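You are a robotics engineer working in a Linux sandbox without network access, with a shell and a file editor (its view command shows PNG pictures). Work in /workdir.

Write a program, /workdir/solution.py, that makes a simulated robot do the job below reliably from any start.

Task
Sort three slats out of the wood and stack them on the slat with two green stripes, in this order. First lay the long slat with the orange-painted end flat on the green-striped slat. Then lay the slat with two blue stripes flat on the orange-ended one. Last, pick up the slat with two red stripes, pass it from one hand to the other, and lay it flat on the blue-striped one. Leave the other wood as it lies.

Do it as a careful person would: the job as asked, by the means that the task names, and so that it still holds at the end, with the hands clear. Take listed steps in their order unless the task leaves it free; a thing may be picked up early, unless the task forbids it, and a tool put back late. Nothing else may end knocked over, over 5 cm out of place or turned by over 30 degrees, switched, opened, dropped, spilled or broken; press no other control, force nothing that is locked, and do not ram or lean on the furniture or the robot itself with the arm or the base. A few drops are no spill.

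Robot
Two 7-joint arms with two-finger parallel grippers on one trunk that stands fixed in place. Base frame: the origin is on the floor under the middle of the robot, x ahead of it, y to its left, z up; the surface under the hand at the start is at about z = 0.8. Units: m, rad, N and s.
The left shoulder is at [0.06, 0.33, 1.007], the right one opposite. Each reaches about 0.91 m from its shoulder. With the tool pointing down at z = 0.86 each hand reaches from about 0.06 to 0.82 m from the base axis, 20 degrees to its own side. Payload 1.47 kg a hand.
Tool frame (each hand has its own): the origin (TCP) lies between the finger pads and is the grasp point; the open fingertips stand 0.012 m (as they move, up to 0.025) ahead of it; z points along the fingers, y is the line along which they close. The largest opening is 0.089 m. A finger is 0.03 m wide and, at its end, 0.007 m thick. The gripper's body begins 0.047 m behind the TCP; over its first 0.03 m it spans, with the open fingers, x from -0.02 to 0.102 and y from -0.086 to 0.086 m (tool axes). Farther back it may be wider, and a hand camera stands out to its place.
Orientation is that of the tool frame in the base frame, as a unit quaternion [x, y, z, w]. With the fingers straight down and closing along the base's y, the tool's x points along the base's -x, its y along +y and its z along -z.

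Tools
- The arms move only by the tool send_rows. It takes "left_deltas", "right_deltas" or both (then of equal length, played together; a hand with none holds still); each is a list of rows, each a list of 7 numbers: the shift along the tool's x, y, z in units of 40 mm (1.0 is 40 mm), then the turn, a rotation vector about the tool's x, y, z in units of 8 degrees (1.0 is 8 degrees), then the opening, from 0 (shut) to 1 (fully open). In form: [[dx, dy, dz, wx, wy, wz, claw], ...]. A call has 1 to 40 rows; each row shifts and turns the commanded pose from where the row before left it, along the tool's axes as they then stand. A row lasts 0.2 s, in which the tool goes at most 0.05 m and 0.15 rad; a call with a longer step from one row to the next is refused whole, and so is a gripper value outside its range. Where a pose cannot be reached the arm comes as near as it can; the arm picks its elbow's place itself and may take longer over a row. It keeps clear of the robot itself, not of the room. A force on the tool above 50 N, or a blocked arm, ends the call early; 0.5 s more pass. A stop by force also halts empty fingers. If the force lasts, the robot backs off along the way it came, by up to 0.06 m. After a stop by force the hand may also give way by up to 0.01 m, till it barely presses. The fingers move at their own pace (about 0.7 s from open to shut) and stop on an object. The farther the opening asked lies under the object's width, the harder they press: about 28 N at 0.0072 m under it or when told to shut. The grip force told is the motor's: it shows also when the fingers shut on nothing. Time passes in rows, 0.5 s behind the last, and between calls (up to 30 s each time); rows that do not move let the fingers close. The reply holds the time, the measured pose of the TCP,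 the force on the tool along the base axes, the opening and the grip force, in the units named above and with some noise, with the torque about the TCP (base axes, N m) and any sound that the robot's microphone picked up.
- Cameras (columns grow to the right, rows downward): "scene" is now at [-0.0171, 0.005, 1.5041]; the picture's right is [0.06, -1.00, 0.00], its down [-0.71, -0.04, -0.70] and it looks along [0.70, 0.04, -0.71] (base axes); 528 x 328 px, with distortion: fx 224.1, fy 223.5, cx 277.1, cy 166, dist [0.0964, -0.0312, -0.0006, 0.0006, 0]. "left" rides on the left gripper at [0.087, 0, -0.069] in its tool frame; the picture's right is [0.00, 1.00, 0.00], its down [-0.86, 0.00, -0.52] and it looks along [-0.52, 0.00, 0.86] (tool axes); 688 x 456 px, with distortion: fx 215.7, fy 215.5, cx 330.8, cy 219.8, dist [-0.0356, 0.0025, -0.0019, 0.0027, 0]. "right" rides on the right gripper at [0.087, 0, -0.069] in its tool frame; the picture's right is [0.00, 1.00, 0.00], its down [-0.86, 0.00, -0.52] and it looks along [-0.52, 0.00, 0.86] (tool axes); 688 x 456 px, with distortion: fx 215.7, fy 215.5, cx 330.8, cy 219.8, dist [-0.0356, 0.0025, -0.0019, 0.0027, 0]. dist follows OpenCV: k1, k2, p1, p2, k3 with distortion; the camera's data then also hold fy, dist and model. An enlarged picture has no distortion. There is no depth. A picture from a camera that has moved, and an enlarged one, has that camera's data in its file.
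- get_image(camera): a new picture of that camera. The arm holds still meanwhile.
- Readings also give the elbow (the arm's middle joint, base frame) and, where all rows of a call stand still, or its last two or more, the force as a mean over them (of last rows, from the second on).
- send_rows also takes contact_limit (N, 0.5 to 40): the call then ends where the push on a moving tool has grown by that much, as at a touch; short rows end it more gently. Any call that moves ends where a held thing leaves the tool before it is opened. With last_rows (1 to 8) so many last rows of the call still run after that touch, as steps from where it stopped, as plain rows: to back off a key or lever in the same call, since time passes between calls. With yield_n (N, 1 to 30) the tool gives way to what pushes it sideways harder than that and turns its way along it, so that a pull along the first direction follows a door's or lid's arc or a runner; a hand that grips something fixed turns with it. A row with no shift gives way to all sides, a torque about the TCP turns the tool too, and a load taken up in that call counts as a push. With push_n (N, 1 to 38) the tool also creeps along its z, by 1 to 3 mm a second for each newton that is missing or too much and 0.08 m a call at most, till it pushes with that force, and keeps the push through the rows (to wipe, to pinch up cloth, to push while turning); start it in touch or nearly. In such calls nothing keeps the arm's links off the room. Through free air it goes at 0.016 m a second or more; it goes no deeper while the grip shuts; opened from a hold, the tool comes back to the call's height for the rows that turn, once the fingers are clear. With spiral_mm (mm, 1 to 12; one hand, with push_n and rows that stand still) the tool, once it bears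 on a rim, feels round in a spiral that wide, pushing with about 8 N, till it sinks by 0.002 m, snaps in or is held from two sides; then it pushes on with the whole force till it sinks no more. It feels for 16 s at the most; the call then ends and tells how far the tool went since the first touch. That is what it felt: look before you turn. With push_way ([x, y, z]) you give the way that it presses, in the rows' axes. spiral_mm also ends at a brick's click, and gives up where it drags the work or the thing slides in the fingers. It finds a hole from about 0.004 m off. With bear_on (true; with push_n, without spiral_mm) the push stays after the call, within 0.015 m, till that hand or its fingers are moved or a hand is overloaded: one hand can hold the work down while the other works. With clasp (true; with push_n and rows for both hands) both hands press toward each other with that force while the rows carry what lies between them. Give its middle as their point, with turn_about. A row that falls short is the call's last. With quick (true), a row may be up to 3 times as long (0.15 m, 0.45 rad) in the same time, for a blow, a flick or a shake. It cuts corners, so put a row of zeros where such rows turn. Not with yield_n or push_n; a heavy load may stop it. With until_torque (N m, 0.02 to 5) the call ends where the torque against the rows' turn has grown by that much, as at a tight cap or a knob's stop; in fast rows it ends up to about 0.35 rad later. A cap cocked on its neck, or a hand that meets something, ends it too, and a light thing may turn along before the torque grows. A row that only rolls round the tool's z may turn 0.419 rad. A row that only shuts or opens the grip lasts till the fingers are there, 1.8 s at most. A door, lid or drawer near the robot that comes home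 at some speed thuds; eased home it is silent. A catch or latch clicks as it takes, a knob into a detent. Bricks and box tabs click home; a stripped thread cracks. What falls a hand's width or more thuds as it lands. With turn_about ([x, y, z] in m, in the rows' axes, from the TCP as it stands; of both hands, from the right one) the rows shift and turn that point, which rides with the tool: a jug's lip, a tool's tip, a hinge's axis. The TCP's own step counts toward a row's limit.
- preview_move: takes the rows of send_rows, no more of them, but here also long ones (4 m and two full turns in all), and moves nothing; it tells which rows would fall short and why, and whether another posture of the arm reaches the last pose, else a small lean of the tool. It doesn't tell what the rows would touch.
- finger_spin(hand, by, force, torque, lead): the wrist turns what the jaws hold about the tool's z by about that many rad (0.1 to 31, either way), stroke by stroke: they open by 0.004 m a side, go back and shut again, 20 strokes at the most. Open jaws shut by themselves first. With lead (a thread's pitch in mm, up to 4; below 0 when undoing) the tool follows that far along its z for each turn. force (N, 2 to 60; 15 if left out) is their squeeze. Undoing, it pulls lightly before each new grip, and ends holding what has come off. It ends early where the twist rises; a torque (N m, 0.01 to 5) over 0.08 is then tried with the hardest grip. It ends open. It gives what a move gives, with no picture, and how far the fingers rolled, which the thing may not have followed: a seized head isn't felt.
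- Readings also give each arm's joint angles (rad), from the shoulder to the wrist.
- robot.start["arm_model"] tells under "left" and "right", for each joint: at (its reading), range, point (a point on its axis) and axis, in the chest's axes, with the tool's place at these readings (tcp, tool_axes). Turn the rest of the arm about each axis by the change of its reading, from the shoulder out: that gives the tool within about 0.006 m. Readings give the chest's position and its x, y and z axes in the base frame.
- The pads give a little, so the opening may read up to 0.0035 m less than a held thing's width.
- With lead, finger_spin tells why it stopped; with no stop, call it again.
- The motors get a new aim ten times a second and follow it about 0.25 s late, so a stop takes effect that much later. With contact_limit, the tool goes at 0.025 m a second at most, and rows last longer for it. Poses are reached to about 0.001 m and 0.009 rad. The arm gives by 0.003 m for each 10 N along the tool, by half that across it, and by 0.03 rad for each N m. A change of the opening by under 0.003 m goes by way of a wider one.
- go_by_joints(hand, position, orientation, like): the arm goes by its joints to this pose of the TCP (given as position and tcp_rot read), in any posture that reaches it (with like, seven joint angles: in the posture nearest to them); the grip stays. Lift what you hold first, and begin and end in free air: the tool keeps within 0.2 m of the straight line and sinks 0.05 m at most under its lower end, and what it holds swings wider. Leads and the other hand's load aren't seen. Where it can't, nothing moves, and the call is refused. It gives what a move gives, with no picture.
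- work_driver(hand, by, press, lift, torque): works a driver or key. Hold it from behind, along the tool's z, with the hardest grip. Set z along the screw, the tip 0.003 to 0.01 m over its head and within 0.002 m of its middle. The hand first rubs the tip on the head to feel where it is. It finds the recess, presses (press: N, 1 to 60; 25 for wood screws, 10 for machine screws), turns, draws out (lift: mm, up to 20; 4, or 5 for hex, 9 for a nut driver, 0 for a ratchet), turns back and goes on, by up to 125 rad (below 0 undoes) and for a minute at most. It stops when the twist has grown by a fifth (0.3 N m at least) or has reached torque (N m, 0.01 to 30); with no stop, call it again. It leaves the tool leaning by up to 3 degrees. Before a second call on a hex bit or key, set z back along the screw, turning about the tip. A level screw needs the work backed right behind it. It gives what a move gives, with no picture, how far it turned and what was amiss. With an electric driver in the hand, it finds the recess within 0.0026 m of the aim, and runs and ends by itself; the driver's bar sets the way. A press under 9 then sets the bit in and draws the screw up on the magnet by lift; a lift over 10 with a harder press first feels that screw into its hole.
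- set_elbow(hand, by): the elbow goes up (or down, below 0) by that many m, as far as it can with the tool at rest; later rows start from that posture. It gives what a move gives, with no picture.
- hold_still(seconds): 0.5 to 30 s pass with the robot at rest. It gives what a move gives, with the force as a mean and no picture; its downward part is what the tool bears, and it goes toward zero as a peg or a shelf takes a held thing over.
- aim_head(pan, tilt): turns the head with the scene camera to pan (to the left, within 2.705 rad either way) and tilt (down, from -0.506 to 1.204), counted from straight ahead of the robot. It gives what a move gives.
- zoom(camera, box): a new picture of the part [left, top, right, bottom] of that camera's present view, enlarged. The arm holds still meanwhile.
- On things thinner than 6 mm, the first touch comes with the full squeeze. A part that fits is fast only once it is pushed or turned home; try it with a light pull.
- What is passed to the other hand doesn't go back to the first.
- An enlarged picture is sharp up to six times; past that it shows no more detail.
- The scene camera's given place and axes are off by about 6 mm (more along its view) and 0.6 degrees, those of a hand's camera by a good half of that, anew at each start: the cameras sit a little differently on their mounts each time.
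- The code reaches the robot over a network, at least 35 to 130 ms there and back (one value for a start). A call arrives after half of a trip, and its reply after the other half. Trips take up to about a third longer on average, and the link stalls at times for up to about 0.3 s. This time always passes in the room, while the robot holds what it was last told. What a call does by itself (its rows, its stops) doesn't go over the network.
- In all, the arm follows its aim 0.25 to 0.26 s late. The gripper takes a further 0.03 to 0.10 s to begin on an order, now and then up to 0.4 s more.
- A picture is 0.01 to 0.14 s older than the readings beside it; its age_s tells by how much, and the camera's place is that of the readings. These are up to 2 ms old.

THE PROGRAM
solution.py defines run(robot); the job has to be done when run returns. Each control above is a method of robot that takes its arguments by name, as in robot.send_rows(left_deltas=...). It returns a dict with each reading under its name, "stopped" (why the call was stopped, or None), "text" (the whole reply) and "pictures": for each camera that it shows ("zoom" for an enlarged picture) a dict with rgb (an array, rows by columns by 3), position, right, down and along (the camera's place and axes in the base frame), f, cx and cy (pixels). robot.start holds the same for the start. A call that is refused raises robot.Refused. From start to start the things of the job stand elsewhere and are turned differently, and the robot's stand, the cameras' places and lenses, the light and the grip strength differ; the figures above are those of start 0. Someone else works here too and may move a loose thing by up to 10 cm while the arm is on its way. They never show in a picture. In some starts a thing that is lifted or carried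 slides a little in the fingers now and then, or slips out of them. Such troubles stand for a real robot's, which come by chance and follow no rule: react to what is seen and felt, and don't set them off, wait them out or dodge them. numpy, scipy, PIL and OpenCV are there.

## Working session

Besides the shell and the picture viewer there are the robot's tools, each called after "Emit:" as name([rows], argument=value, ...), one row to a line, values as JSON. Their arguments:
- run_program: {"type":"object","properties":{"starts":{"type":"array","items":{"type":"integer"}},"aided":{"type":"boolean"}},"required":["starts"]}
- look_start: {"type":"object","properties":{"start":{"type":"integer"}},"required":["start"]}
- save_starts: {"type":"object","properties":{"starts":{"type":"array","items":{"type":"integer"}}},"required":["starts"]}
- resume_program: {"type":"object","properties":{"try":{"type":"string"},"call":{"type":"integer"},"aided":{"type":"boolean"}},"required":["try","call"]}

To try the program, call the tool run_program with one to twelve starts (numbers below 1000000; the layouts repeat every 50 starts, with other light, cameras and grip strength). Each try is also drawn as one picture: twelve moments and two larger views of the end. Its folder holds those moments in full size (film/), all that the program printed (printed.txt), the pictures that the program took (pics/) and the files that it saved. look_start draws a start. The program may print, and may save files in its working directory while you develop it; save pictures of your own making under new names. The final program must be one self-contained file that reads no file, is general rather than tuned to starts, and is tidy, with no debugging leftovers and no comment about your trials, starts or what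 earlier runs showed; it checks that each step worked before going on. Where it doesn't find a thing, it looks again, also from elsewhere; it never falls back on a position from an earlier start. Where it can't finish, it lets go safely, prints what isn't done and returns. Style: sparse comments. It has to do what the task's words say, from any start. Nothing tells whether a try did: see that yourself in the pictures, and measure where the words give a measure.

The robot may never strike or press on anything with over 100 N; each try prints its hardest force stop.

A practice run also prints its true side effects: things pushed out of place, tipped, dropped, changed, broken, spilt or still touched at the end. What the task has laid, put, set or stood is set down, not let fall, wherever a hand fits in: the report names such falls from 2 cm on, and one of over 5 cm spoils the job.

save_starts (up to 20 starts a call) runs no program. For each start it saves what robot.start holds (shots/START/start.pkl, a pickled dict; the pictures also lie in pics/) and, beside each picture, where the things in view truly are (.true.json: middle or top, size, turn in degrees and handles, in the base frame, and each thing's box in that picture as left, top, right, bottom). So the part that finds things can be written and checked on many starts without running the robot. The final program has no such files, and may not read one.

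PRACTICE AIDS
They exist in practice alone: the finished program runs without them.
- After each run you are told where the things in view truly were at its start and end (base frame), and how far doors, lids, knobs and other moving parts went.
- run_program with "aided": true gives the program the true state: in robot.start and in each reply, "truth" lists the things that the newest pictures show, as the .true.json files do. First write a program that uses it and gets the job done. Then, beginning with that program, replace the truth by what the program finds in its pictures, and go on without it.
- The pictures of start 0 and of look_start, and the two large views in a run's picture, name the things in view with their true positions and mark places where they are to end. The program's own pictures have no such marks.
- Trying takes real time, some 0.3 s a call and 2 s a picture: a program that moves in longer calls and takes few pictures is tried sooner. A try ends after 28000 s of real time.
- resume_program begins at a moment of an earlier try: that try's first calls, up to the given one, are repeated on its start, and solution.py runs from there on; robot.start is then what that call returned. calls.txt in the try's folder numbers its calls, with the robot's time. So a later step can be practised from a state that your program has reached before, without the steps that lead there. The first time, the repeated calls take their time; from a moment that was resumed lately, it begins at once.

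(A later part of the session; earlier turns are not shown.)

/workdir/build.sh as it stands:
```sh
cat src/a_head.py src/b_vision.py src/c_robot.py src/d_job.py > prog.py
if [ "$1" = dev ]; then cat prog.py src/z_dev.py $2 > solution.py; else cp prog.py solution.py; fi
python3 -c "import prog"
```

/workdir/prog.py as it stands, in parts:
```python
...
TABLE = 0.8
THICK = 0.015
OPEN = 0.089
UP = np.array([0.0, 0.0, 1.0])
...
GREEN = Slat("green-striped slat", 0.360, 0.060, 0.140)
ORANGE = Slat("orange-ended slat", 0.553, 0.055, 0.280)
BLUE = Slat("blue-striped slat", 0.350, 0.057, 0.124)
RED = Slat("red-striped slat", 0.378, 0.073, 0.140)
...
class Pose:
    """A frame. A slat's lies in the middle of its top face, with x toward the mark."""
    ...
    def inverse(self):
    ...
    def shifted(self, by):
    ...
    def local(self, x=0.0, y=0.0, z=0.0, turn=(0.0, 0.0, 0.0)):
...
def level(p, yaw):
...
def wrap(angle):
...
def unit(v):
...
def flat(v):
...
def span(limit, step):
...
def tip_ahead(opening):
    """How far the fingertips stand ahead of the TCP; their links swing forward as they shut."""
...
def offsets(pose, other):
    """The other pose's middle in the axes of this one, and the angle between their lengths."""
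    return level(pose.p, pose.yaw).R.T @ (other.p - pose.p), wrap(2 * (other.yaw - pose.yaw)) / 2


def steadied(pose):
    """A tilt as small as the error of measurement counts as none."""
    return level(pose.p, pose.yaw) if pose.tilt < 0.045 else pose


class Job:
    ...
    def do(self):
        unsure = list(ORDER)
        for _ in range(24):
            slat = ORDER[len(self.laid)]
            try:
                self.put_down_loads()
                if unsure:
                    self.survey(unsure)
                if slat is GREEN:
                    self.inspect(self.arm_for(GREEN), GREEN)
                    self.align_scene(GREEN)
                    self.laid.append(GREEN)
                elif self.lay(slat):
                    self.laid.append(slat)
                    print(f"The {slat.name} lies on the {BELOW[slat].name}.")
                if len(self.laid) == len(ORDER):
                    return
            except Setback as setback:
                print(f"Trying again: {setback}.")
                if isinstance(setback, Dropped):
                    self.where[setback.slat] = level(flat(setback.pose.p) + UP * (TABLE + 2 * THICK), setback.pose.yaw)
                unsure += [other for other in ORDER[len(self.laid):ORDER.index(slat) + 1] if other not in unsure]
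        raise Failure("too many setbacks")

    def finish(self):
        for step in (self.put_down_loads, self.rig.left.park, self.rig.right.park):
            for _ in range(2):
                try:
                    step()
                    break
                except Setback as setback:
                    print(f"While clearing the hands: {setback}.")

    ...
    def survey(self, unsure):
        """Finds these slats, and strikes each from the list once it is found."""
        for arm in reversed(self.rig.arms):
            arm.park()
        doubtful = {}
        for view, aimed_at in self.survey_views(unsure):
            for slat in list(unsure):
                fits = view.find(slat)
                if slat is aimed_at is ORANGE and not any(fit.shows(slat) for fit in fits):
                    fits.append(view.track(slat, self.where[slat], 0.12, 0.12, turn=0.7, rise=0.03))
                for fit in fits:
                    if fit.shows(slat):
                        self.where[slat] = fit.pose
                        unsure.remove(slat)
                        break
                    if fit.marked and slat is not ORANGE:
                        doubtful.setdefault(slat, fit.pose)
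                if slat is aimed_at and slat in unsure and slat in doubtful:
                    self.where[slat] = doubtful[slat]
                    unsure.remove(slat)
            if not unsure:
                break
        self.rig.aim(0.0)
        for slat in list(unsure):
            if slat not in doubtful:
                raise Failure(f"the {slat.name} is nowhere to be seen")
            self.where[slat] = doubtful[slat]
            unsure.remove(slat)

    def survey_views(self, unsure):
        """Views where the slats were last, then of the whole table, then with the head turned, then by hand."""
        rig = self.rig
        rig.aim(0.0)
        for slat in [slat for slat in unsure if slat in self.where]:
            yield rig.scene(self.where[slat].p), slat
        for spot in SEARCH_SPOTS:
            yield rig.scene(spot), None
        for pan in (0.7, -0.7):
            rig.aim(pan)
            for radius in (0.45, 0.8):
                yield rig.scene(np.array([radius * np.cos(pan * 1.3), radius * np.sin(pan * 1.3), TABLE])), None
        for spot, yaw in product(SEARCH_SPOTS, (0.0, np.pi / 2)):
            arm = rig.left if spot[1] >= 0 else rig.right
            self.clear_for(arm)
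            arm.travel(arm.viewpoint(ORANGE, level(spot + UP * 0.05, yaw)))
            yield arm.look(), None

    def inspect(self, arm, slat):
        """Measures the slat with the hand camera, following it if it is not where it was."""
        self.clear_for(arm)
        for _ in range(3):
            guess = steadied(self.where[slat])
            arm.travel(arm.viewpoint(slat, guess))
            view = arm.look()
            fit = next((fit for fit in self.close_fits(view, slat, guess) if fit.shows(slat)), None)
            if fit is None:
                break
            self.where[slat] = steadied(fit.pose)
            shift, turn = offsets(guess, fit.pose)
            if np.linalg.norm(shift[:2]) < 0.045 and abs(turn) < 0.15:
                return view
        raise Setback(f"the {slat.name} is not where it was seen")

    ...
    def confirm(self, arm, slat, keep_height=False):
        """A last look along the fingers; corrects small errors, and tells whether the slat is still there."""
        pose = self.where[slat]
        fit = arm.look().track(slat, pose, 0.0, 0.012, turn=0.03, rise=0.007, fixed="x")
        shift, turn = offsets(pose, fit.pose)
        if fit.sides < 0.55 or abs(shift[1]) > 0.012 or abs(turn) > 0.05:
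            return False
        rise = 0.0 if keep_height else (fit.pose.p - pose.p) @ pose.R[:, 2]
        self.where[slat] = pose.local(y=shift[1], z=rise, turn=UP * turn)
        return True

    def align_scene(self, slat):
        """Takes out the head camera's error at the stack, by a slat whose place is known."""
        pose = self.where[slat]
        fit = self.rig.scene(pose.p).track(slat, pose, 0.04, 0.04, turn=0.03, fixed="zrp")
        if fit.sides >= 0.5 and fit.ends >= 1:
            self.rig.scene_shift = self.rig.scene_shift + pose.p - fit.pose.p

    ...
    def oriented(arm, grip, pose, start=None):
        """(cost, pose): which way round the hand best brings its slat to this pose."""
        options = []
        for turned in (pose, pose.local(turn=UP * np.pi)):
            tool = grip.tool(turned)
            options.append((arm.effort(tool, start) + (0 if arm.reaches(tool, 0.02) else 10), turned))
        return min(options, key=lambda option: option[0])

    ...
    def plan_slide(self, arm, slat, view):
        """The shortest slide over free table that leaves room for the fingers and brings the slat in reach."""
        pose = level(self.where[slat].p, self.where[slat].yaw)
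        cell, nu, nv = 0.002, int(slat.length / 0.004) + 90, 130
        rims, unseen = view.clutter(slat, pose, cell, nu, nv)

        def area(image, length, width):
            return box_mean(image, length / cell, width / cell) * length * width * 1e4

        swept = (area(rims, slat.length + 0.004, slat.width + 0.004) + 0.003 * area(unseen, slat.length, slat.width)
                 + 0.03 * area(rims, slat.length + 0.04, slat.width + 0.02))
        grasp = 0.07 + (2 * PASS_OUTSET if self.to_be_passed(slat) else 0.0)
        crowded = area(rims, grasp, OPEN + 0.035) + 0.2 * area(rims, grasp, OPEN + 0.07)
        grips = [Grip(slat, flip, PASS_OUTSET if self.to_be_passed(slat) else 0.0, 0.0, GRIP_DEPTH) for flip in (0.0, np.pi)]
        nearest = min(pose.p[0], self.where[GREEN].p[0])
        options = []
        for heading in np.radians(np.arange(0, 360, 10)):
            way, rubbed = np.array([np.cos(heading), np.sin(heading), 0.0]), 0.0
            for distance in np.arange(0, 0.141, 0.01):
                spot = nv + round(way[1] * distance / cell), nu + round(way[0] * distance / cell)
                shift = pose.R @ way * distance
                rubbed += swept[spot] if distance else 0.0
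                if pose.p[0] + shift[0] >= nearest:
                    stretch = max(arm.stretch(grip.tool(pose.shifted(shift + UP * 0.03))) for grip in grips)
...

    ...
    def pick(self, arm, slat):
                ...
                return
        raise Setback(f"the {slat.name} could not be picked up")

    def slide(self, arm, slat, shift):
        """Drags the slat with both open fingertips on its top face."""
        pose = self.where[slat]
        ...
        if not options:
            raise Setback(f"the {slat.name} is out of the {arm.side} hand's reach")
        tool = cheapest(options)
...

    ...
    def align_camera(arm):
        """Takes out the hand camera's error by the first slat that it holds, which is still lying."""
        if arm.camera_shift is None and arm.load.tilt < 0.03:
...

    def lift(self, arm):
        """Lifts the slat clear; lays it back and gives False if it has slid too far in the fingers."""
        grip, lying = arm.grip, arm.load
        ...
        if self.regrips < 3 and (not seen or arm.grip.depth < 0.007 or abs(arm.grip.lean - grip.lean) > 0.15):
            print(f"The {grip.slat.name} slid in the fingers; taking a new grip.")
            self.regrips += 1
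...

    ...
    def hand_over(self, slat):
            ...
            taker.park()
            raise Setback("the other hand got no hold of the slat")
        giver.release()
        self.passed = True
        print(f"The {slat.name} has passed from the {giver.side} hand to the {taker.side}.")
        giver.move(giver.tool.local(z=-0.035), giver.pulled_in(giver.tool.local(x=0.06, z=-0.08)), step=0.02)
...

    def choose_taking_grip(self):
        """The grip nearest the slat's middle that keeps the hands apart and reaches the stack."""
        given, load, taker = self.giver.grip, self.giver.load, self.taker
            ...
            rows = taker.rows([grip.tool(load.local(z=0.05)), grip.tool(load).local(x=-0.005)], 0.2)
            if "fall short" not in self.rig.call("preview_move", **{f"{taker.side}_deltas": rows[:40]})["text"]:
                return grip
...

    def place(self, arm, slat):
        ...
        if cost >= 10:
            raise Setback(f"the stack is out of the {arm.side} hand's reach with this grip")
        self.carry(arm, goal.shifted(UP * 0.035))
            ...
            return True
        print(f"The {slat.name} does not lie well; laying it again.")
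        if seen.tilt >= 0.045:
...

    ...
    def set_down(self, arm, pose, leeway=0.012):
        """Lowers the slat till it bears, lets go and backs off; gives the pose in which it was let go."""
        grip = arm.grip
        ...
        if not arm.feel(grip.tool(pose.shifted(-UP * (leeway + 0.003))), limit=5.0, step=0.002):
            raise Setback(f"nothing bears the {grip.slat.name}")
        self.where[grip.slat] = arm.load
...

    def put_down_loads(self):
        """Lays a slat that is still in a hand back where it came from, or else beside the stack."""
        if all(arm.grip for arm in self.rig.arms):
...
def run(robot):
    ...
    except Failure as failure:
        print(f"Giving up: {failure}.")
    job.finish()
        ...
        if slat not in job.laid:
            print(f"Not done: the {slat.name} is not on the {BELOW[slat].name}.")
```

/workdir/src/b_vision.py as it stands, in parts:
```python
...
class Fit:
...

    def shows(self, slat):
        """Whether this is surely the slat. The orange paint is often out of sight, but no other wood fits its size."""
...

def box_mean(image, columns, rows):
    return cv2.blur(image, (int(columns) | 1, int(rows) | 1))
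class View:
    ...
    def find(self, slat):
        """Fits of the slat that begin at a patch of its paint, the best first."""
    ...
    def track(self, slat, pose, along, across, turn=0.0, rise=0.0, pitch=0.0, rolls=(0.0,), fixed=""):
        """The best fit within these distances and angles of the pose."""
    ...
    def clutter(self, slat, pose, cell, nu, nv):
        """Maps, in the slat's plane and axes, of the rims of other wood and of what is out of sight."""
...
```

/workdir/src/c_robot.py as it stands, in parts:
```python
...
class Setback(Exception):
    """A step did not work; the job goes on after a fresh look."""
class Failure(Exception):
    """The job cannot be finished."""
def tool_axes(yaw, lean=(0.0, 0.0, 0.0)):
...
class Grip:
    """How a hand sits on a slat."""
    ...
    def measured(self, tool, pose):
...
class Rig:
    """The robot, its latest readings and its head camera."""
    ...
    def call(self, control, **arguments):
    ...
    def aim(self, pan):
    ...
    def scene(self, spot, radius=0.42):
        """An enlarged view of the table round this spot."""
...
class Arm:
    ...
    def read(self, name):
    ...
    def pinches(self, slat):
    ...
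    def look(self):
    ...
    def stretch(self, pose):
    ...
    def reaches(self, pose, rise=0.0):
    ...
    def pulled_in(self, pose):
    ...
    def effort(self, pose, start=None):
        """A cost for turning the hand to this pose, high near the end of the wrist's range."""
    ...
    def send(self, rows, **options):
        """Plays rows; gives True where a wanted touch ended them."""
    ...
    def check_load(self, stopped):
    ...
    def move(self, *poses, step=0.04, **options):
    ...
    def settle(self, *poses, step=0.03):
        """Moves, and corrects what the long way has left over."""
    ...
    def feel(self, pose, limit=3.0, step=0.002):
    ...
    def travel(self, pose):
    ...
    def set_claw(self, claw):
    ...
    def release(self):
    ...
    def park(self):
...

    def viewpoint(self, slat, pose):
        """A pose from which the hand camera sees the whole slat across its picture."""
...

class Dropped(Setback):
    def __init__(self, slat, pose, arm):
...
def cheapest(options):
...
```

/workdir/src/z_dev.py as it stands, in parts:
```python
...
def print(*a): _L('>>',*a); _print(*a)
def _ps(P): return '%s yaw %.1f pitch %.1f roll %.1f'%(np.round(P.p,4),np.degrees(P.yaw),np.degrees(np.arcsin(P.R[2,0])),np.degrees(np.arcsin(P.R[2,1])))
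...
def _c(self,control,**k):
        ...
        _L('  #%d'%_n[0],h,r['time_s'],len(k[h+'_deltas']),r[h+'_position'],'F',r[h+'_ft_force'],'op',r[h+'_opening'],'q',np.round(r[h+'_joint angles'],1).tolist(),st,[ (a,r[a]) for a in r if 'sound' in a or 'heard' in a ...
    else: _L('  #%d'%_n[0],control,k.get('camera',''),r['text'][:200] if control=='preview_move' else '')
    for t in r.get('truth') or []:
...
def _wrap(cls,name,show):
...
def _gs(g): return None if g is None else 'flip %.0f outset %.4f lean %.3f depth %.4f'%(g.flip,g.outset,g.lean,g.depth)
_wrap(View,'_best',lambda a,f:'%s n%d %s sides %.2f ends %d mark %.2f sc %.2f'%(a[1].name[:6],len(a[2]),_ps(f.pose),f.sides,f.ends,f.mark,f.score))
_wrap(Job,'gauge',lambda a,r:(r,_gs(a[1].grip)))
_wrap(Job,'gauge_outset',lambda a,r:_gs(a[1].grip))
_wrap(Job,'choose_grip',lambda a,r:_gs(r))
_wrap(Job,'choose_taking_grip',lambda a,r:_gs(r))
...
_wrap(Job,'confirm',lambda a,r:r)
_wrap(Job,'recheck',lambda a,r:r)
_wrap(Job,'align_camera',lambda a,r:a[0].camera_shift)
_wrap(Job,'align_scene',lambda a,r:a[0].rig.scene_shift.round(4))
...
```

View /workdir/m.png

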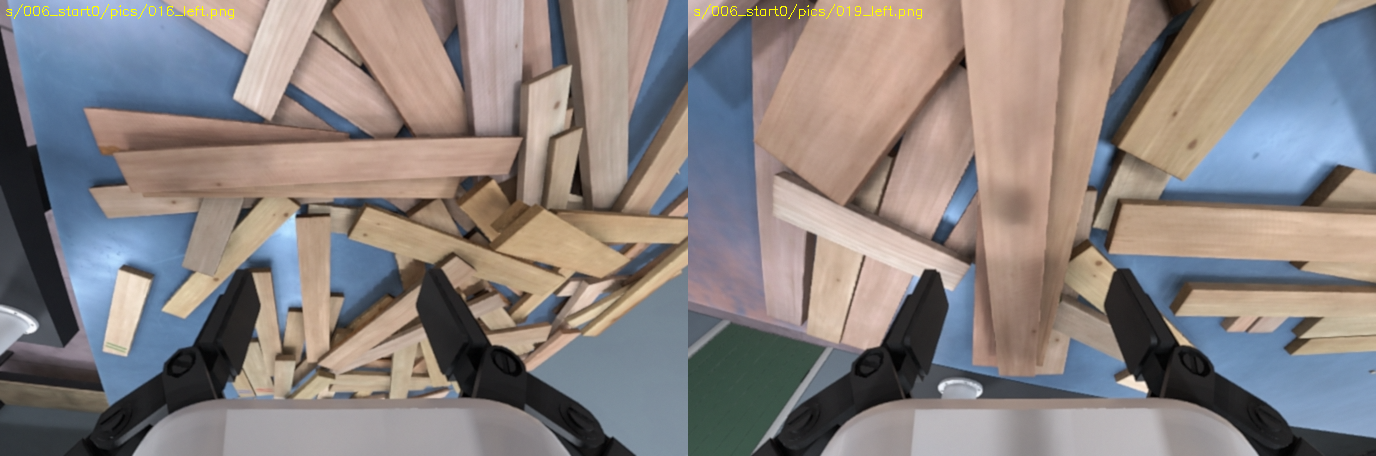

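```bash
cd /workdir && cp -r src src_v1 && python3 - <<'E'
import re
p='src/b_vision.py'; s=open(p).read()
old=s[s.index("    def shows(self, slat):"):s.index("def box_mean")]
new='''    def shows(self, slat, expected=False):
        """Whether this is the slat. The orange paint is often out of sight; then its length has to tell."""
        if self.marked:
            return self.sides >= (0.45 if expected else 0.6) and self.ends >= 1
        return slat is ORANGE and self.sides >= (0.55 if expected else 0.75) and self.ends == 2


'''
s=s.replace(old,new); open(p,'w').write(s)

p='src/c_robot.py'; s=open(p).read()
old=s[s.index("    def viewpoint("):s.index("class Dropped")]
new='''    def viewpoint(self, slat, pose, angle=0.26):
        """A pose from which the hand camera sees the whole slat across its picture."""
        sight = np.array([-np.sin(angle), 0, np.cos(angle)]) * (0.14 + 0.34 * slat.length)
        outward = unit(flat(pose.p - self.shoulder))
        options = []
        for side, lean in product((-1, 1), np.arange(0, 0.8, 0.1)):
            R = tool_axes(pose.yaw + side * np.pi / 2, np.cross(outward, UP) * lean)
            view = Pose(pose.p - R @ (sight + self.camera), R)
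            beyond = max(0.0, self.stretch(view) - self.REACH + 0.01)
            options.append((lean + self.effort(view) + 40 * beyond + 20 * max(0.0, 0.95 - view.p[2]), view))
        view = cheapest(options)
        return view.shifted(UP * max(0.0, 0.95 - view.p[2]))


'''
s=s.replace(old,new); open(p,'w').write(s)
E
cat > src/d_job.py <<'E'
# ---------------------------------------------------------------- job

ORDER = (GREEN, ORANGE, BLUE, RED)
BELOW = dict(zip(ORDER[1:], ORDER))
SEARCH_SPOTS = np.array([[x, y, TABLE + THICK] for x, y in
                         ((0.42, -0.1), (0.65, 0.4), (0.7, -0.38), (0.75, 0.0), (0.38, 0.4), (0.38, -0.55))])
GRIP_DEPTH = 0.0135   # on a lying slat
TAKING_DEPTH = 0.022  # on a slat that the other hand holds
HAND_GAP = 0.1        # between the hands in the hand-over
LIFT = 0.04
CLEARANCE = 0.025     # over the stack


def offsets(pose, other):
    """The other pose's middle in the axes of this one, and the angle between their lengths."""
    return level(pose.p, pose.yaw).R.T @ (other.p - pose.p), wrap(2 * (other.yaw - pose.yaw)) / 2


def at_height(pose, height):
    return level(flat(pose.p) + UP * height, pose.yaw)


def steadied(pose):
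    """A tilt as small as the error of measurement counts as none."""
    return level(pose.p, pose.yaw) if pose.tilt < 0.045 else pose


class Job:
    def __init__(self, robot):
        self.rig = Rig(robot)
        self.where = {}               # each slat's last known pose
        self.origin = {}              # where each was first lifted from
        self.placed = {GREEN: None}   # where each was let go on the stack
        self.stack = []               # those that were then seen to lie well
        self.doubted = set()
        self.nudge = dict.fromkeys(ORDER, 0.0)
        self.giver, self.taker = self.rig.right, self.rig.left
        self.passed = False
        self.regrips = 0

    def do(self):
        unsure = list(ORDER)
        for _ in range(30):
            slat = ORDER[len(self.stack)]
            try:
                self.put_down_loads()
                if unsure:
                    self.survey(unsure)
                if slat not in self.placed:
                    self.lay(slat)
                self.verify(slat)
                if len(self.stack) == len(ORDER):
                    return
            except Setback as setback:
                print(f"Trying again: {setback}.")
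                if isinstance(setback, Dropped):
                    self.where[setback.slat] = at_height(setback.pose, max(setback.pose.p[2] - LIFT, TABLE + THICK))
                unsure += [other for other in ORDER[len(self.stack):ORDER.index(slat) + 1] if other not in unsure]
        raise Failure("too many setbacks")

    def finish(self):
        for step in (self.put_down_loads, self.rig.left.park, self.rig.right.park):
            for _ in range(2):
                try:
                    step()
                    break
                except Setback as setback:
                    print(f"While clearing the hands: {setback}.")

    # ------------------------------------------------------------ looking

    def survey(self, unsure):
        """Finds these slats, and strikes each from the list once it is found."""
        for arm in reversed(self.rig.arms):
            arm.park()
        doubtful = {}
        for view, aimed_at in self.survey_views(unsure):
            for slat in list(unsure):
                fits = view.find(slat)
                if slat is aimed_at is ORANGE and not any(fit.shows(slat) for fit in fits):
                    fits.append(view.track(slat, self.where[slat], 0.12, 0.12, turn=0.7, rise=0.03))
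                for fit in fits:
                    if fit.shows(slat):
                        self.where[slat] = fit.pose
                        unsure.remove(slat)
                        break
                    if fit.marked and slat is not ORANGE:
                        doubtful.setdefault(slat, fit.pose)
                if slat is aimed_at and slat in unsure and slat in doubtful:
                    self.where[slat] = doubtful[slat]
                    unsure.remove(slat)
            if not unsure:
                break
        self.rig.aim(0.0)
        for slat in list(unsure):
            if slat not in doubtful:
                raise Failure(f"the {slat.name} is nowhere to be seen")
            self.where[slat] = doubtful[slat]
            unsure.remove(slat)

    def survey_views(self, unsure):
        """Views where the slats were last, then of the whole table, then with the head turned, then by hand."""
        rig = self.rig
        rig.aim(0.0)
        for slat in [slat for slat in unsure if slat in self.where]:
            yield rig.scene(self.where[slat].p), slat
        for spot in SEARCH_SPOTS:
            yield rig.scene(spot), None
        for pan in (0.7, -0.7):
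            rig.aim(pan)
            for radius in (0.45, 0.8):
                yield rig.scene(np.array([radius * np.cos(pan * 1.3), radius * np.sin(pan * 1.3), TABLE])), None
        for spot, yaw in product(SEARCH_SPOTS, (0.0, np.pi / 2)):
            arm = rig.left if spot[1] >= 0 else rig.right
            self.clear_for(arm)
            arm.travel(arm.viewpoint(ORANGE, level(spot + UP * 0.05, yaw)))
            yield arm.look(), None

    def inspect(self, arm, slat):
        """Measures the slat with the hand camera, following it if it is not where it was."""
        self.clear_for(arm)
        angles = [0.26, -0.1, 0.5]
        for _ in range(4):
            guess = steadied(self.where[slat])
            arm.travel(arm.viewpoint(slat, guess, angles[0]))
            view = arm.look()
            fit = self.identify(view, slat, guess)
            if fit is None:
                angles.pop(0)
                if not angles:
                    break
                continue
            self.where[slat] = steadied(fit.pose)
            shift, turn = offsets(guess, fit.pose)
            if np.linalg.norm(shift[:2]) < 0.045 and abs(turn) < 0.15:
                return view
        raise Setback(f"the {slat.name} is not where it was seen")

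    @staticmethod
    def identify(view, slat, guess):
        fit = view.track(slat, guess, 0.05, 0.05, turn=0.08, rise=0.035)
        if fit.shows(slat, expected=True):
            return fit

        def wider():
            yield from view.find(slat)
            start = level(guess.p, guess.yaw)
            yield view.track(slat, start, 0.05, 0.05, turn=0.12, rise=0.03, pitch=0.2)
            yield view.track(slat, start, 0.05, 0.05, turn=0.08, rise=0.03, rolls=span(0.75, 0.25))

        return next((fit for fit in wider() if fit.shows(slat)), None)

    def confirm(self, arm, slat, keep_height=False):
        """A last look along the fingers; corrects small errors, and tells whether the slat is still there."""
        pose = self.where[slat]
        fit = arm.look().track(slat, pose, 0.0, 0.012, turn=0.03, rise=0.007, fixed="xp")
        shift, turn = offsets(pose, fit.pose)
        if fit.sides < 0.55 or abs(shift[1]) > 0.012 or abs(turn) > 0.05:
            return False
        rise = 0.0 if keep_height else (fit.pose.p - pose.p) @ pose.R[:, 2]
        self.where[slat] = pose.local(y=shift[1], z=rise, turn=UP * turn)
        return True

    def verify(self, slat):
        """Looks at a slat of the stack from close by; one that does not lie well is to be laid again."""
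        self.inspect(self.arm_for(slat), slat)
        seen, let_go = self.where[slat], self.placed[slat]
        if let_go is not None:
            shift, turn = offsets(let_go, seen)
            if abs(shift[1]) < 0.008 and abs(turn) < 0.03 and seen.tilt < 0.045:
                self.where[slat] = at_height(let_go, seen.p[2]).local(x=shift[0])
        if not self.rests_on_base(slat):
            print(f"The {slat.name} does not lie well; laying it again.")
            del self.placed[slat]
            if seen.tilt >= 0.045:
                downhill = -seen.R[:, 0] * np.sign(seen.R[2, 0]) @ self.where[BELOW[slat]].R[:, 0]
                self.nudge[slat] = np.clip(self.nudge[slat] + 0.035 * np.sign(downhill), -0.07, 0.07)
            return
        if slat is not GREEN:
            print(f"The {slat.name} lies on the {BELOW[slat].name}.")
        layers = round((seen.p[2] - TABLE) / THICK) if slat is GREEN else (self.goal(slat).p[2] - TABLE) / THICK
        self.where[slat] = at_height(self.where[slat], TABLE + max(layers, 1) * THICK)
        self.stack.append(slat)
        if slat is not RED:
            self.align_scene(slat)

    def rests_on_base(self, slat, slack=1.0):
        if slat is GREEN:
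            return True
        pose = self.where[slat]
        shift, turn = offsets(self.goal(slat), pose)
        near = (np.abs(shift) < [0.025 * slack, 0.011 * slack, 0.009]).all()
        return near and abs(turn) < 0.08 * slack and pose.tilt < 0.06

    def align_scene(self, slat):
        """Takes out the head camera's error at the stack, by a slat whose place is known."""
        pose = self.where[slat]
        fit = self.rig.scene(pose.p).track(slat, pose, 0.04, 0.04, turn=0.03, rise=0.02, fixed="rp")
        if fit.shows(slat, expected=True):
            self.rig.scene_shift = self.rig.scene_shift + pose.p - fit.pose.p

    def check_base(self, base):
        """Looks with the head camera whether the top of the stack is still there; else it is to be verified anew."""
        pose = self.where[base]
        view = self.rig.scene(pose.p)
        fit = view.track(base, pose, 0.012, 0.012, turn=0.03, fixed="zrp")
        found = fit.sides >= 0.6 and fit.ends >= 1 and (fit.marked or base is ORANGE)
        if not found:
            fit = view.track(base, pose, 0.12, 0.12, turn=0.6, fixed="zrp")
            found = fit.shows(base)
        shift, turn = offsets(pose, fit.pose)
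        if found and (np.linalg.norm(shift) > 0.008 or abs(turn) > 0.035):
            self.where[base] = level(fit.pose.p, fit.pose.yaw)
        if not (self.rests_on_base(base, slack=2.0) and (found or base in self.doubted)):
            self.doubted.add(base)
            self.stack.remove(base)
            raise Setback(f"the {base.name} may have left its place")

    @staticmethod
    def gauge(arm):
        """Updates how deep and at what angle the slat sits in the fingers. Held at its middle, it hardly tips."""
        grip, view = arm.grip, arm.look()
        arm.check_load(None)
        fit = None
        if abs(grip.outset) < 0.03:
            fit = view.track(grip.slat, arm.load, 0.0, 0.004, rise=0.012, fixed="xp")
        if fit is None or fit.sides < 0.8:
            fit = view.track(grip.slat, arm.load, 0.0, 0.004, rise=0.012, pitch=0.25, fixed="x")
        if fit.sides >= 0.6:
            arm.grip = replace(grip.measured(arm.tool, fit.pose), outset=grip.outset)
        return fit.sides >= 0.6

    # ------------------------------------------------------------ planning

    def arm_for(self, slat):
        if slat is RED:
            return self.taker if self.passed else self.giver
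        pose = self.where[slat]
        busy = [arm for arm in self.rig.arms if not arm.parked and slat in self.placed]
        return min(busy or self.rig.arms, key=lambda arm: np.linalg.norm(pose.p - arm.shoulder))

    def clear_for(self, arm):
        for other in self.rig.arms:
            if other is not arm:
                other.park()

    def to_be_passed(self, slat):
        return slat is RED and not self.passed

    def goal(self, slat):
        base = self.where[BELOW[slat]]
        return level(base.p + UP * THICK, base.yaw).local(x=self.nudge[slat])

    def stack_frame(self):
        """On the stack's top, with x to the left along it and y toward the robot."""
        top = self.where[self.stack[-1] if self.stack else GREEN]
        return level(top.p, top.yaw % np.pi)

    def waiting_place(self, slat):
        """Beyond the stack, on the side that the slat comes from; for the hand-over, within both hands' reach."""
        frame, origin = self.stack_frame(), self.origin.get(slat, self.where[slat])
        along = np.clip(offsets(frame, origin)[0][0], -0.12, 0.12)
        place = at_height(frame.local(x=along, y=-max(0.12, 0.45 - frame.p[0])), origin.p[2] + LIFT)
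        if slat is RED:
            taking = Grip(slat, np.pi, HAND_GAP + 0.02, 0.0, TAKING_DEPTH)
            for _ in range(30):
                if not self.taker.reaches(taking.tool(place), 0.05):
                    place = place.local(x=0.01)
        return place

    @staticmethod
    def oriented(arm, grip, pose, start=None):
        """(cost, pose): which way round the hand best brings its slat to this pose."""
        options = []
        for turned in (pose, pose.local(turn=UP * np.pi)):
            tool = grip.tool(turned)
            options.append((arm.effort(tool, start) + (0 if arm.reaches(tool, CLEARANCE) else 10), turned))
        return min(options, key=lambda option: option[0])

    def passing_place(self, grip):
        """The waiting place, with the giver's camera pointing away from the taker."""
        place = self.waiting_place(grip.slat)
        return place.local(turn=UP * np.pi) if grip.tool(place).R[1, 0] * self.giver.sign < 0 else place

    def choose_grip(self, arm, slat, aside):
        options = []
        for flip, extra, lean in product((0.0, np.pi), span(0.04, 0.01), span(0.2, 0.1)):
            grip = Grip(slat, flip, extra + aside, lean, GRIP_DEPTH - 0.015 * abs(np.sin(lean)))
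            tool = grip.tool(self.where[slat])
            if arm.reaches(tool, LIFT):
                cost = 15 * abs(extra) + 3 * abs(lean) + arm.effort(tool)
                if self.to_be_passed(slat):
                    cost += arm.effort(grip.tool(self.passing_place(grip)), tool)
                else:
                    cost += self.oriented(arm, grip, self.goal(slat), tool)[0]
                options.append((cost, grip))
        return cheapest(options) if options else None

    def choose_taking_grip(self):
        """The grip nearest the slat's middle that keeps the hands apart and reaches the stack."""
        given, load, taker = self.giver.grip, self.giver.load, self.taker
        options = []
        for gap, lean in product(HAND_GAP + np.array([0.0, 0.02, 0.04]), (0.0, -0.1, -0.2)):
            spread = 0.25 * max(0.0, given.lean + lean)
            grip = Grip(given.slat, np.pi - given.flip, gap + spread - given.outset, lean, TAKING_DEPTH)
            reach = self.oriented(taker, grip, self.goal(given.slat), grip.tool(load))[0]
            options.append((10 * gap + 2 * abs(lean) + reach, grip))
        options.sort(key=lambda option: option[0])
        for _, grip in options:
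            rows = taker.rows([grip.tool(load.local(z=0.05)), grip.tool(load).local(x=-0.005)], 0.2)
            if "fall short" not in self.rig.call("preview_move", **{f"{taker.side}_deltas": rows[:40]})["text"]:
                return grip
        return options[-1][1]

    def plan_slide(self, arm, slat, view):
        """The shortest slide over free table that leaves room for the fingers and brings the slat in reach."""
        pose = level(self.where[slat].p, self.where[slat].yaw)
        cell, nu, nv = 0.002, int(slat.length / 0.004) + 90, 130
        rims, unseen = view.clutter(slat, pose, cell, nu, nv)

        def area(image, length, width):
            return box_mean(image, length / cell, width / cell) * length * width * 1e4

        swept = (area(rims, slat.length + 0.004, slat.width + 0.004) + 0.003 * area(unseen, slat.length, slat.width)
                 + 0.03 * area(rims, slat.length + 0.04, slat.width + 0.02))
        crowded = area(rims, 0.07, OPEN + 0.035) + 0.2 * area(rims, 0.07, OPEN + 0.06)
        grip = Grip(slat, 0.0, 0.0, 0.0, GRIP_DEPTH)
        nearest = min(pose.p[0], self.where[GREEN].p[0])
        options = []
        for heading in np.radians(np.arange(0, 360, 10)):
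            way, rubbed = np.array([np.cos(heading), np.sin(heading), 0.0]), 0.0
            for distance in np.arange(0, 0.141, 0.01):
                spot = nv + round(way[1] * distance / cell), nu + round(way[0] * distance / cell)
                shift = pose.R @ way * distance
                rubbed += swept[spot] if distance else 0.0
                if pose.p[0] + shift[0] >= nearest:
                    beyond = max(0.0, arm.stretch(grip.tool(pose.shifted(shift + UP * LIFT))) - arm.REACH)
                    cost = rubbed + 2 * crowded[spot] + 300 * beyond + 15 * distance
                    options.append((cost + (1.0 if distance else 0.0), shift))
        return cheapest(options)

    # ------------------------------------------------------------ handling

    def lay(self, slat):
        arm = self.arm_for(slat)
        self.pick(arm, slat)
        if self.to_be_passed(slat):
            self.carry(arm, self.passing_place(arm.grip))
        else:
            turned = self.oriented(arm, arm.grip, self.goal(slat))[1]
            self.carry(arm, Pose(self.waiting_place(slat).p, turned.R))
        self.check_base(BELOW[slat])
        if self.to_be_passed(slat):
            self.hand_over(slat)
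            arm = self.taker
        self.gauge(arm)
        cost, goal = self.oriented(arm, arm.grip, self.goal(slat))
        if cost >= 10:
            raise Setback(f"the stack is out of the {arm.side} hand's reach with this grip")
        self.carry(arm, goal.shifted(UP * CLEARANCE))
        self.gauge(arm)
        self.placed[slat] = self.set_down(arm, goal)

    def pick(self, arm, slat):
        blocked, slides = 0, 0
        for _ in range(9):
            view = self.inspect(arm, slat)
            pose = self.where[slat]
            grip = self.choose_grip(arm, slat, aside=(0.0, 0.0, -0.04, 0.04)[blocked % 4])
            on_table = pose.p[2] < TABLE + 1.6 * THICK and pose.tilt < 0.045
            if slides < 4 and (on_table or blocked % 2 or grip is None or abs(pose.R[2, 1]) > 0.25):
                shift = self.plan_slide(arm, slat, view)
                if shift.any():
                    slides += 1
                    self.slide(arm, slat, shift)
                    continue
            if grip is None:
                break
            outcome = self.grasp(arm, grip)
            blocked += outcome == "blocked"
            if outcome == "held" and self.lift(arm):
                return
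        raise Setback(f"the {slat.name} could not be picked up")

    def slide(self, arm, slat, shift):
        """Drags the slat with both open fingertips on its top face."""
        pose = self.where[slat]
        options = []
        for side, lean, along in product((-1, 1), np.arange(0.25, 0.65, 0.05), span(0.1, 0.025)):
            tips = Pose(pose.local(x=along, z=0.015 * np.sin(lean)).p, tool_axes(pose.yaw + side * np.pi / 2))
            tool = tips.local(turn=(0, lean, 0)).local(z=-tip_ahead(OPEN))
            if arm.reaches(tool, 0.04) and arm.reaches(tool.shifted(shift), 0.03):
                options.append((lean + 10 * abs(along) + arm.effort(tool), tool))
        if not options:
            raise Setback(f"the {slat.name} is out of the {arm.side} hand's reach")
        tool = cheapest(options)
        arm.travel(tool.shifted(UP * 0.06))
        fit = arm.look().track(slat, pose, 0.015, 0.012, turn=0.03, rise=0.007)
        if fit.sides < 0.4 or not (fit.marked or fit.ends) or np.linalg.norm(fit.pose.p - pose.p) > 0.016:
            return
        arm.settle(tool.shifted(UP * 0.016))
        if arm.feel(tool.shifted(-UP * 0.014)):
            press = dict(push_n=8, push_way=(arm.tool.R.T @ -UP).tolist())
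            arm.send([[0, 0, 0, 0, 0, 0, arm.claw]] * 4, **press)
            arm.move(arm.tool.shifted(shift + 0.006 * unit(shift)), step=0.008, **press)
            self.where[slat] = pose.shifted(shift)
        arm.move(arm.pulled_in(arm.tool.shifted(UP * 0.05)), step=0.02)

    def grasp(self, arm, grip):
        slat = grip.slat

        def above(height):
            return grip.tool(self.where[slat].local(z=height))

        arm.travel(above(0.075))
        if not self.confirm(arm, slat):
            return "moved"
        # The shut fingertips feel for the top face, since the grip is only as deep as the slat is thick.
        touch = GRIP_DEPTH + tip_ahead(0.0) - tip_ahead(slat.width)
        arm.claw = 0.0
        arm.move(above(touch + 0.025), step=0.008)
        arm.settle(above(touch + 0.011), step=0.008)
        touched = arm.feel(above(touch - 0.011))
        pose = self.where[slat]
        if touched:
            self.where[slat] = pose.local(z=(arm.tool.p - above(touch).p) @ pose.R[:, 2])
        arm.move(above(touch + 0.01), step=0.01)
        arm.set_claw(1.0)
        if not (touched and self.confirm(arm, slat, keep_height=True)):
            return "moved"
        arm.settle(above(touch + 0.002), step=0.01)
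        arm.feel(above(0.0), limit=4.0, step=0.004)
        short = (arm.tool.p - above(0.0).p) @ pose.R[:, 2]
        if short < 0.004:
            if abs(short) > 0.0012:
                arm.feel(above(0.0), limit=4.0)
            arm.set_claw(0.0)
            if arm.pinches(slat):
                arm.grip = grip.measured(arm.tool, self.where[slat])
                self.origin.setdefault(slat, self.where[slat])
                self.align_camera(arm)
                return "held"
            arm.set_claw(1.0)
        arm.move(arm.pulled_in(above(0.05)), step=0.02)
        return "blocked"

    @staticmethod
    def align_camera(arm):
        """Takes out the hand camera's error by the first slat that it holds, which is still lying."""
        if arm.camera_shift is None and arm.load.tilt < 0.03:
            fit = arm.look().track(arm.grip.slat, arm.load, 0.0, 0.008, rise=0.008, fixed="xp")
            tips = Pose(arm.tool.local(z=tip_ahead(arm.grip.slat.width)).p, np.eye(3))
            error = (fit.pose.inverse() @ tips).p - (arm.load.inverse() @ tips).p
            if fit.sides >= 0.7 and np.linalg.norm(error[1:]) < 0.011:
                arm.camera_shift = arm.tool.R.T @ arm.load.R @ (error * [0, 1, 1])

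    def lift(self, arm):
        """Lifts the slat clear; lays it back and gives False if it has slid too far in the fingers."""
        grip, lying = arm.grip, arm.load
        arm.move(arm.pulled_in(arm.tool.shifted(UP * LIFT)), step=0.012)
        seen = self.gauge(arm)
        if self.regrips < 4 and (not seen or arm.grip.depth < grip.depth - 0.004 or abs(arm.grip.lean - grip.lean) > 0.1):
            print(f"The {grip.slat.name} slid in the fingers; taking a new grip.")
            self.regrips += 1
            self.set_down(arm, lying)
            return False
        return True

    def carry(self, arm, pose):
        """Brings the held slat to this pose, as low as the stack and the wood round its old place allow."""
        load, slat, frame = arm.load, arm.grip.slat, self.stack_frame()
        height = max(pose.p[2], load.p[2], self.origin[slat].p[2] + LIFT - 0.02)
        ends = [stop.local(x=side * slat.length / 2) for stop in (load, pose) for side in (-1, 1)]
        if max(offsets(frame, end)[0][1] for end in ends) > -0.08:
            height = max(height, frame.p[2] + THICK + CLEARANCE)
        way = [at_height(load, height), at_height(pose, height), pose]
        if np.linalg.norm(pose.p - load.p) > 0.35 and load.p[2] > TABLE + 2 * THICK + LIFT:
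            # Off the heap it is first drawn out lengthwise, so that its far end does not sweep over other wood.
            way.insert(1, way[0].local(x=0.12 * np.sign((arm.shoulder - load.p) @ load.R[:, 0])))
        arm.move(*[arm.pulled_in(arm.grip.tool(stop)) for stop in way], step=0.03)

    def hand_over(self, slat):
        giver, taker = self.giver, self.taker
        for _ in range(3):
            grip = self.choose_taking_grip()
            taker.travel(grip.tool(giver.load).local(x=0.03).shifted(UP * 0.075))
            self.gauge(giver)
            taker.settle(grip.tool(giver.load.local(z=0.04)), grip.tool(giver.load.local(z=0.025)), step=0.015)
            taker.feel(grip.tool(giver.load), limit=3.0, step=0.005)
            if np.linalg.norm(taker.tool.p - grip.tool(giver.load).p) < 0.007:
                taker.set_claw(0.0)
                if taker.pinches(slat):
                    taker.grip = grip.measured(taker.tool, giver.load)
                    if self.gauge(taker) and taker.grip.depth > 0.01:
                        break
                taker.release()
            taker.move(taker.pulled_in(taker.tool.local(x=0.02).shifted(UP * 0.06)), step=0.015)
            self.gauge(giver)
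        else:
            taker.park()
            raise Setback("the other hand got no hold of the slat")
        giver.release()
        self.passed = True
        print(f"The {slat.name} has passed from the {giver.side} hand to the {taker.side}.")
        giver.move(giver.tool.local(z=-0.035), giver.pulled_in(giver.tool.local(x=0.06, z=-0.08)), step=0.02)
        giver.park()

    def set_down(self, arm, pose, leeway=0.012):
        """Lowers the slat till it bears, lets go and backs off; gives the pose in which it was let go."""
        grip = arm.grip
        arm.settle(grip.tool(pose.shifted(UP * leeway)), step=0.012)
        if not arm.feel(grip.tool(pose.shifted(-UP * (leeway + 0.003))), limit=5.0, step=0.002):
            raise Setback(f"nothing bears the {grip.slat.name}")
        self.where[grip.slat] = arm.load
        arm.release()
        arm.move(arm.tool.local(z=-0.03), arm.pulled_in(arm.tool.shifted(UP * 0.07)), step=0.02)
        return self.where[grip.slat]

    def put_down_loads(self):
        """Lays a slat that is still in a hand back where it came from, or else beside the stack."""
        if all(arm.grip for arm in self.rig.arms):
            self.taker.release()
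        for arm in self.rig.arms:
            if arm.grip:
                self.clear_for(arm)
                slat = arm.grip.slat
                cost, spot = self.oriented(arm, arm.grip, self.origin[slat])
                if cost >= 10:
                    spot = self.oriented(arm, arm.grip, at_height(self.waiting_place(slat), TABLE + THICK))[1]
                self.carry(arm, spot.shifted(UP * LIFT))
                self.set_down(arm, spot, leeway=0.025)


def run(robot):
    job = Job(robot)
    try:
        job.do()
    except Failure as failure:
        print(f"Giving up: {failure}.")
    job.finish()
    for slat in ORDER[1:]:
        if slat not in job.stack:
            print(f"Not done: the {slat.name} is not on the {BELOW[slat].name}.")
E
python3 - <<'E'
p='/workdir/src/z_dev.py'; s=open(p).read()
s=s.replace("_wrap(Job,'gauge',lambda a,r:(r,_gs(a[1].grip)))\n_wrap(Job,'gauge_outset',lambda a,r:_gs(a[1].grip))\n","_wrap(Job,'gauge',lambda a,r:(r,_gs(a[0].grip)))\n")
s=s.replace("_wrap(Job,'recheck',lambda a,r:r)\n","_wrap(Job,'check_base',lambda a,r:_ps(a[0].where[a[1]]))\n_wrap(Job,'verify',lambda a,r:_ps(a[0].where[a[1]]))\n")
open(p,'w').write(s)
E
sh build.sh dev && echo ok
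```

```text
ok
```

Emit:
run_program(starts=[0,1,2], aided=true)

```text
start 0: the program ran to its end; ended at 222 s after 141 calls; force stops 0; side effects: none; picture: runs/007_start0/film.png
truly, at the start (base frame, m): orange-ended slat middle [0.707, 0.443, 0.853], turned 25.0 degrees; green-marked slat middle [0.404, -0.101, 0.807], turned 79.0 degrees; blue-marked slat middle [0.714, -0.332, 0.807], turned -67.0 degrees; red-marked slat middle [0.772, -0.291, 0.807], turned -67.0 degrees; wooden slat middle [0.518, 0.613, 0.808], turned -7.0 degrees; wooden slat middle [0.574, 0.671, 0.808], turned -6.0 degrees; wooden slat middle [0.562, 0.548, 0.808], turned -7.0 degrees; white-ended offcut middle [0.604, 0.563, 0.823], turned -98.0 degrees; wooden offcut middle [0.523, 0.388, 0.807], turned 16.0 degrees; wooden slat middle [0.566, 0.406, 0.822], turned 17.0 degrees; wooden offcut middle [0.694, -0.02, 0.807], turned 23.0 degrees; blue-ended offcut middle [0.678, 0.025, 0.807], turned 22.0 degrees; wooden slat middle [0.592, 0.16, 0.816], turned -112.0 degrees
truly, at the end (base frame, m): orange-ended slat middle [0.405, -0.107, 0.822], turned 80.0 degrees; green-marked slat middle [0.404, -0.101, 0.807], turned 79.0 degrees; blue-marked slat middle [0.407, -0.104, 0.837], turned -101.0 degrees; red-marked slat middle [0.406, -0.106, 0.852], turned -101.0 degrees; wooden slat middle [0.518, 0.613, 0.808], turned -7.0 degrees; wooden slat middle [0.562, 0.548, 0.808], turned -7.0 degrees; wooden slat middle [0.574, 0.671, 0.808], turned -6.0 degrees; white-ended offcut middle [0.604, 0.563, 0.823], turned -98.0 degrees; wooden slat middle [0.566, 0.406, 0.822], turned 17.0 degrees; wood crumb middle [0.634, -0.539, 0.802], turned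 -68.0 degrees; wood crumb middle [0.653, -0.594, 0.802], turned 63.0 degrees
The orange-ended slat lies on the green-striped slat.
The blue-striped slat lies on the orange-ended slat.
The red-striped slat has passed from the right hand to the left.
The red-striped slat lies on the blue-striped slat.

start 1: the program ran to its end; ended at 235 s after 140 calls; force stops 0; side effects: none; picture: runs/007_start1/film.png
truly, at the start (base frame, m): orange-ended slat middle [0.707, 0.393, 0.853], turned 25.0 degrees; green-marked slat middle [0.417, -0.121, 0.807], turned -91.0 degrees; blue-marked slat middle [0.714, -0.382, 0.807], turned -67.0 degrees; red-marked slat middle [0.772, -0.341, 0.807], turned -67.0 degrees; wooden slat middle [0.518, 0.563, 0.808], turned -7.0 degrees; blue-ended offcut middle [0.678, -0.025, 0.807], turned 22.0 degrees; wooden offcut middle [0.694, -0.07, 0.807], turned 23.0 degrees; wooden slat middle [0.574, 0.621, 0.808], turned -6.0 degrees; wooden slat middle [0.592, 0.11, 0.816], turned -112.0 degrees; wooden slat middle [0.562, 0.498, 0.808], turned -7.0 degrees; wooden slat middle [0.747, -0.092, 0.822], turned -69.0 degrees; white-ended offcut middle [0.604, 0.513, 0.823], turned -98.0 degrees; green-ended offcut middle [0.572, 0.202, 0.835], turned -96.0 degrees; wooden offcut middle [0.523, 0.338, 0.807], turned 16.0 degrees; wooden slat middle [0.566, 0.356, 0.822], turned 17.0 degrees; wooden slat middle [0.582, 0.905, 0.829], turned -172.0 degrees
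truly, at the end (base frame, m): orange-ended slat middle [0.419, -0.127, 0.822], turned 89.0 degrees; green-marked slat middle [0.417, -0.121, 0.807], turned -91.0 degrees; blue-marked slat middle [0.419, -0.12, 0.837], turned -91.0 degrees; red-marked slat middle [0.42, -0.119, 0.852], turned -91.0 degrees; wooden slat middle [0.518, 0.563, 0.808], turned -7.0 degrees; wooden slat middle [0.574, 0.621, 0.808], turned -6.0 degrees; wooden slat middle [0.562, 0.498, 0.808], turned -7.0 degrees; white-ended offcut middle [0.604, 0.513, 0.823], turned -98.0 degrees; wood crumb middle [0.634, -0.588, 0.802], turned -68.0 degrees; wooden offcut middle [0.523, 0.338, 0.807], turned 16.0 degrees; wooden slat middle [0.566, 0.356, 0.822], turned 17.0 degrees
The orange-ended slat lies on the green-striped slat.
The blue-striped slat lies on the orange-ended slat.
The red-striped slat has passed from the right hand to the left.
The red-striped slat lies on the blue-striped slat.

start 2: the program ran to its end; ended at 297 s after 177 calls; force stops 0; side effects: none; picture: runs/007_start2/film.png
truly, at the start (base frame, m): orange-ended slat middle [0.757, 0.343, 0.853], turned 25.0 degrees; green-marked slat middle [0.463, -0.135, 0.807], turned 81.0 degrees; blue-marked slat middle [0.764, -0.432, 0.807], turned -67.0 degrees; red-marked slat middle [0.822, -0.391, 0.807], turned -67.0 degrees; wooden slat middle [0.568, 0.513, 0.808], turned -7.0 degrees; wooden slat middle [0.624, 0.571, 0.808], turned -6.0 degrees; wooden slat middle [0.612, 0.448, 0.808], turned -7.0 degrees; white-ended offcut middle [0.654, 0.463, 0.823], turned -98.0 degrees; wooden slat middle [0.642, 0.06, 0.816], turned -112.0 degrees; blue-ended offcut middle [0.728, -0.075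, 0.807], turned 22.0 degrees; wooden offcut middle [0.744, -0.12, 0.807], turned 23.0 degrees; wooden slat middle [0.632, 0.855, 0.829], turned -172.0 degrees; wooden slat middle [0.594, 0.898, 0.829], turned -172.0 degrees; wooden slat middle [0.636, 0.872, 0.83], turned -172.0 degrees; wooden slat middle [0.797, -0.142, 0.822], turned -69.0 degrees; wooden slat middle [0.615, 0.918, 0.829], turned -172.0 degrees
truly, at the end (base frame, m): orange-ended slat middle [0.46, -0.132, 0.822], turned 81.0 degrees; green-marked slat middle [0.463, -0.135, 0.807], turned 81.0 degrees; blue-marked slat middle [0.461, -0.131, 0.837], turned -99.0 degrees; red-marked slat middle [0.462, -0.132, 0.852], turned -99.0 degrees; wooden slat middle [0.568, 0.513, 0.808], turned -7.0 degrees; wooden slat middle [0.624, 0.571, 0.808], turned -6.0 degrees; wooden slat middle [0.612, 0.448, 0.808], turned -7.0 degrees
Trying again: the orange-ended slat slipped out of the left hand.
The orange-ended slat lies on the green-striped slat.
The blue-striped slat lies on the orange-ended slat.
Trying again: the left hand did not get to its place.
The red-striped slat has passed from the right hand to the left.
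The red-striped slat lies on the blue-striped slat.
```

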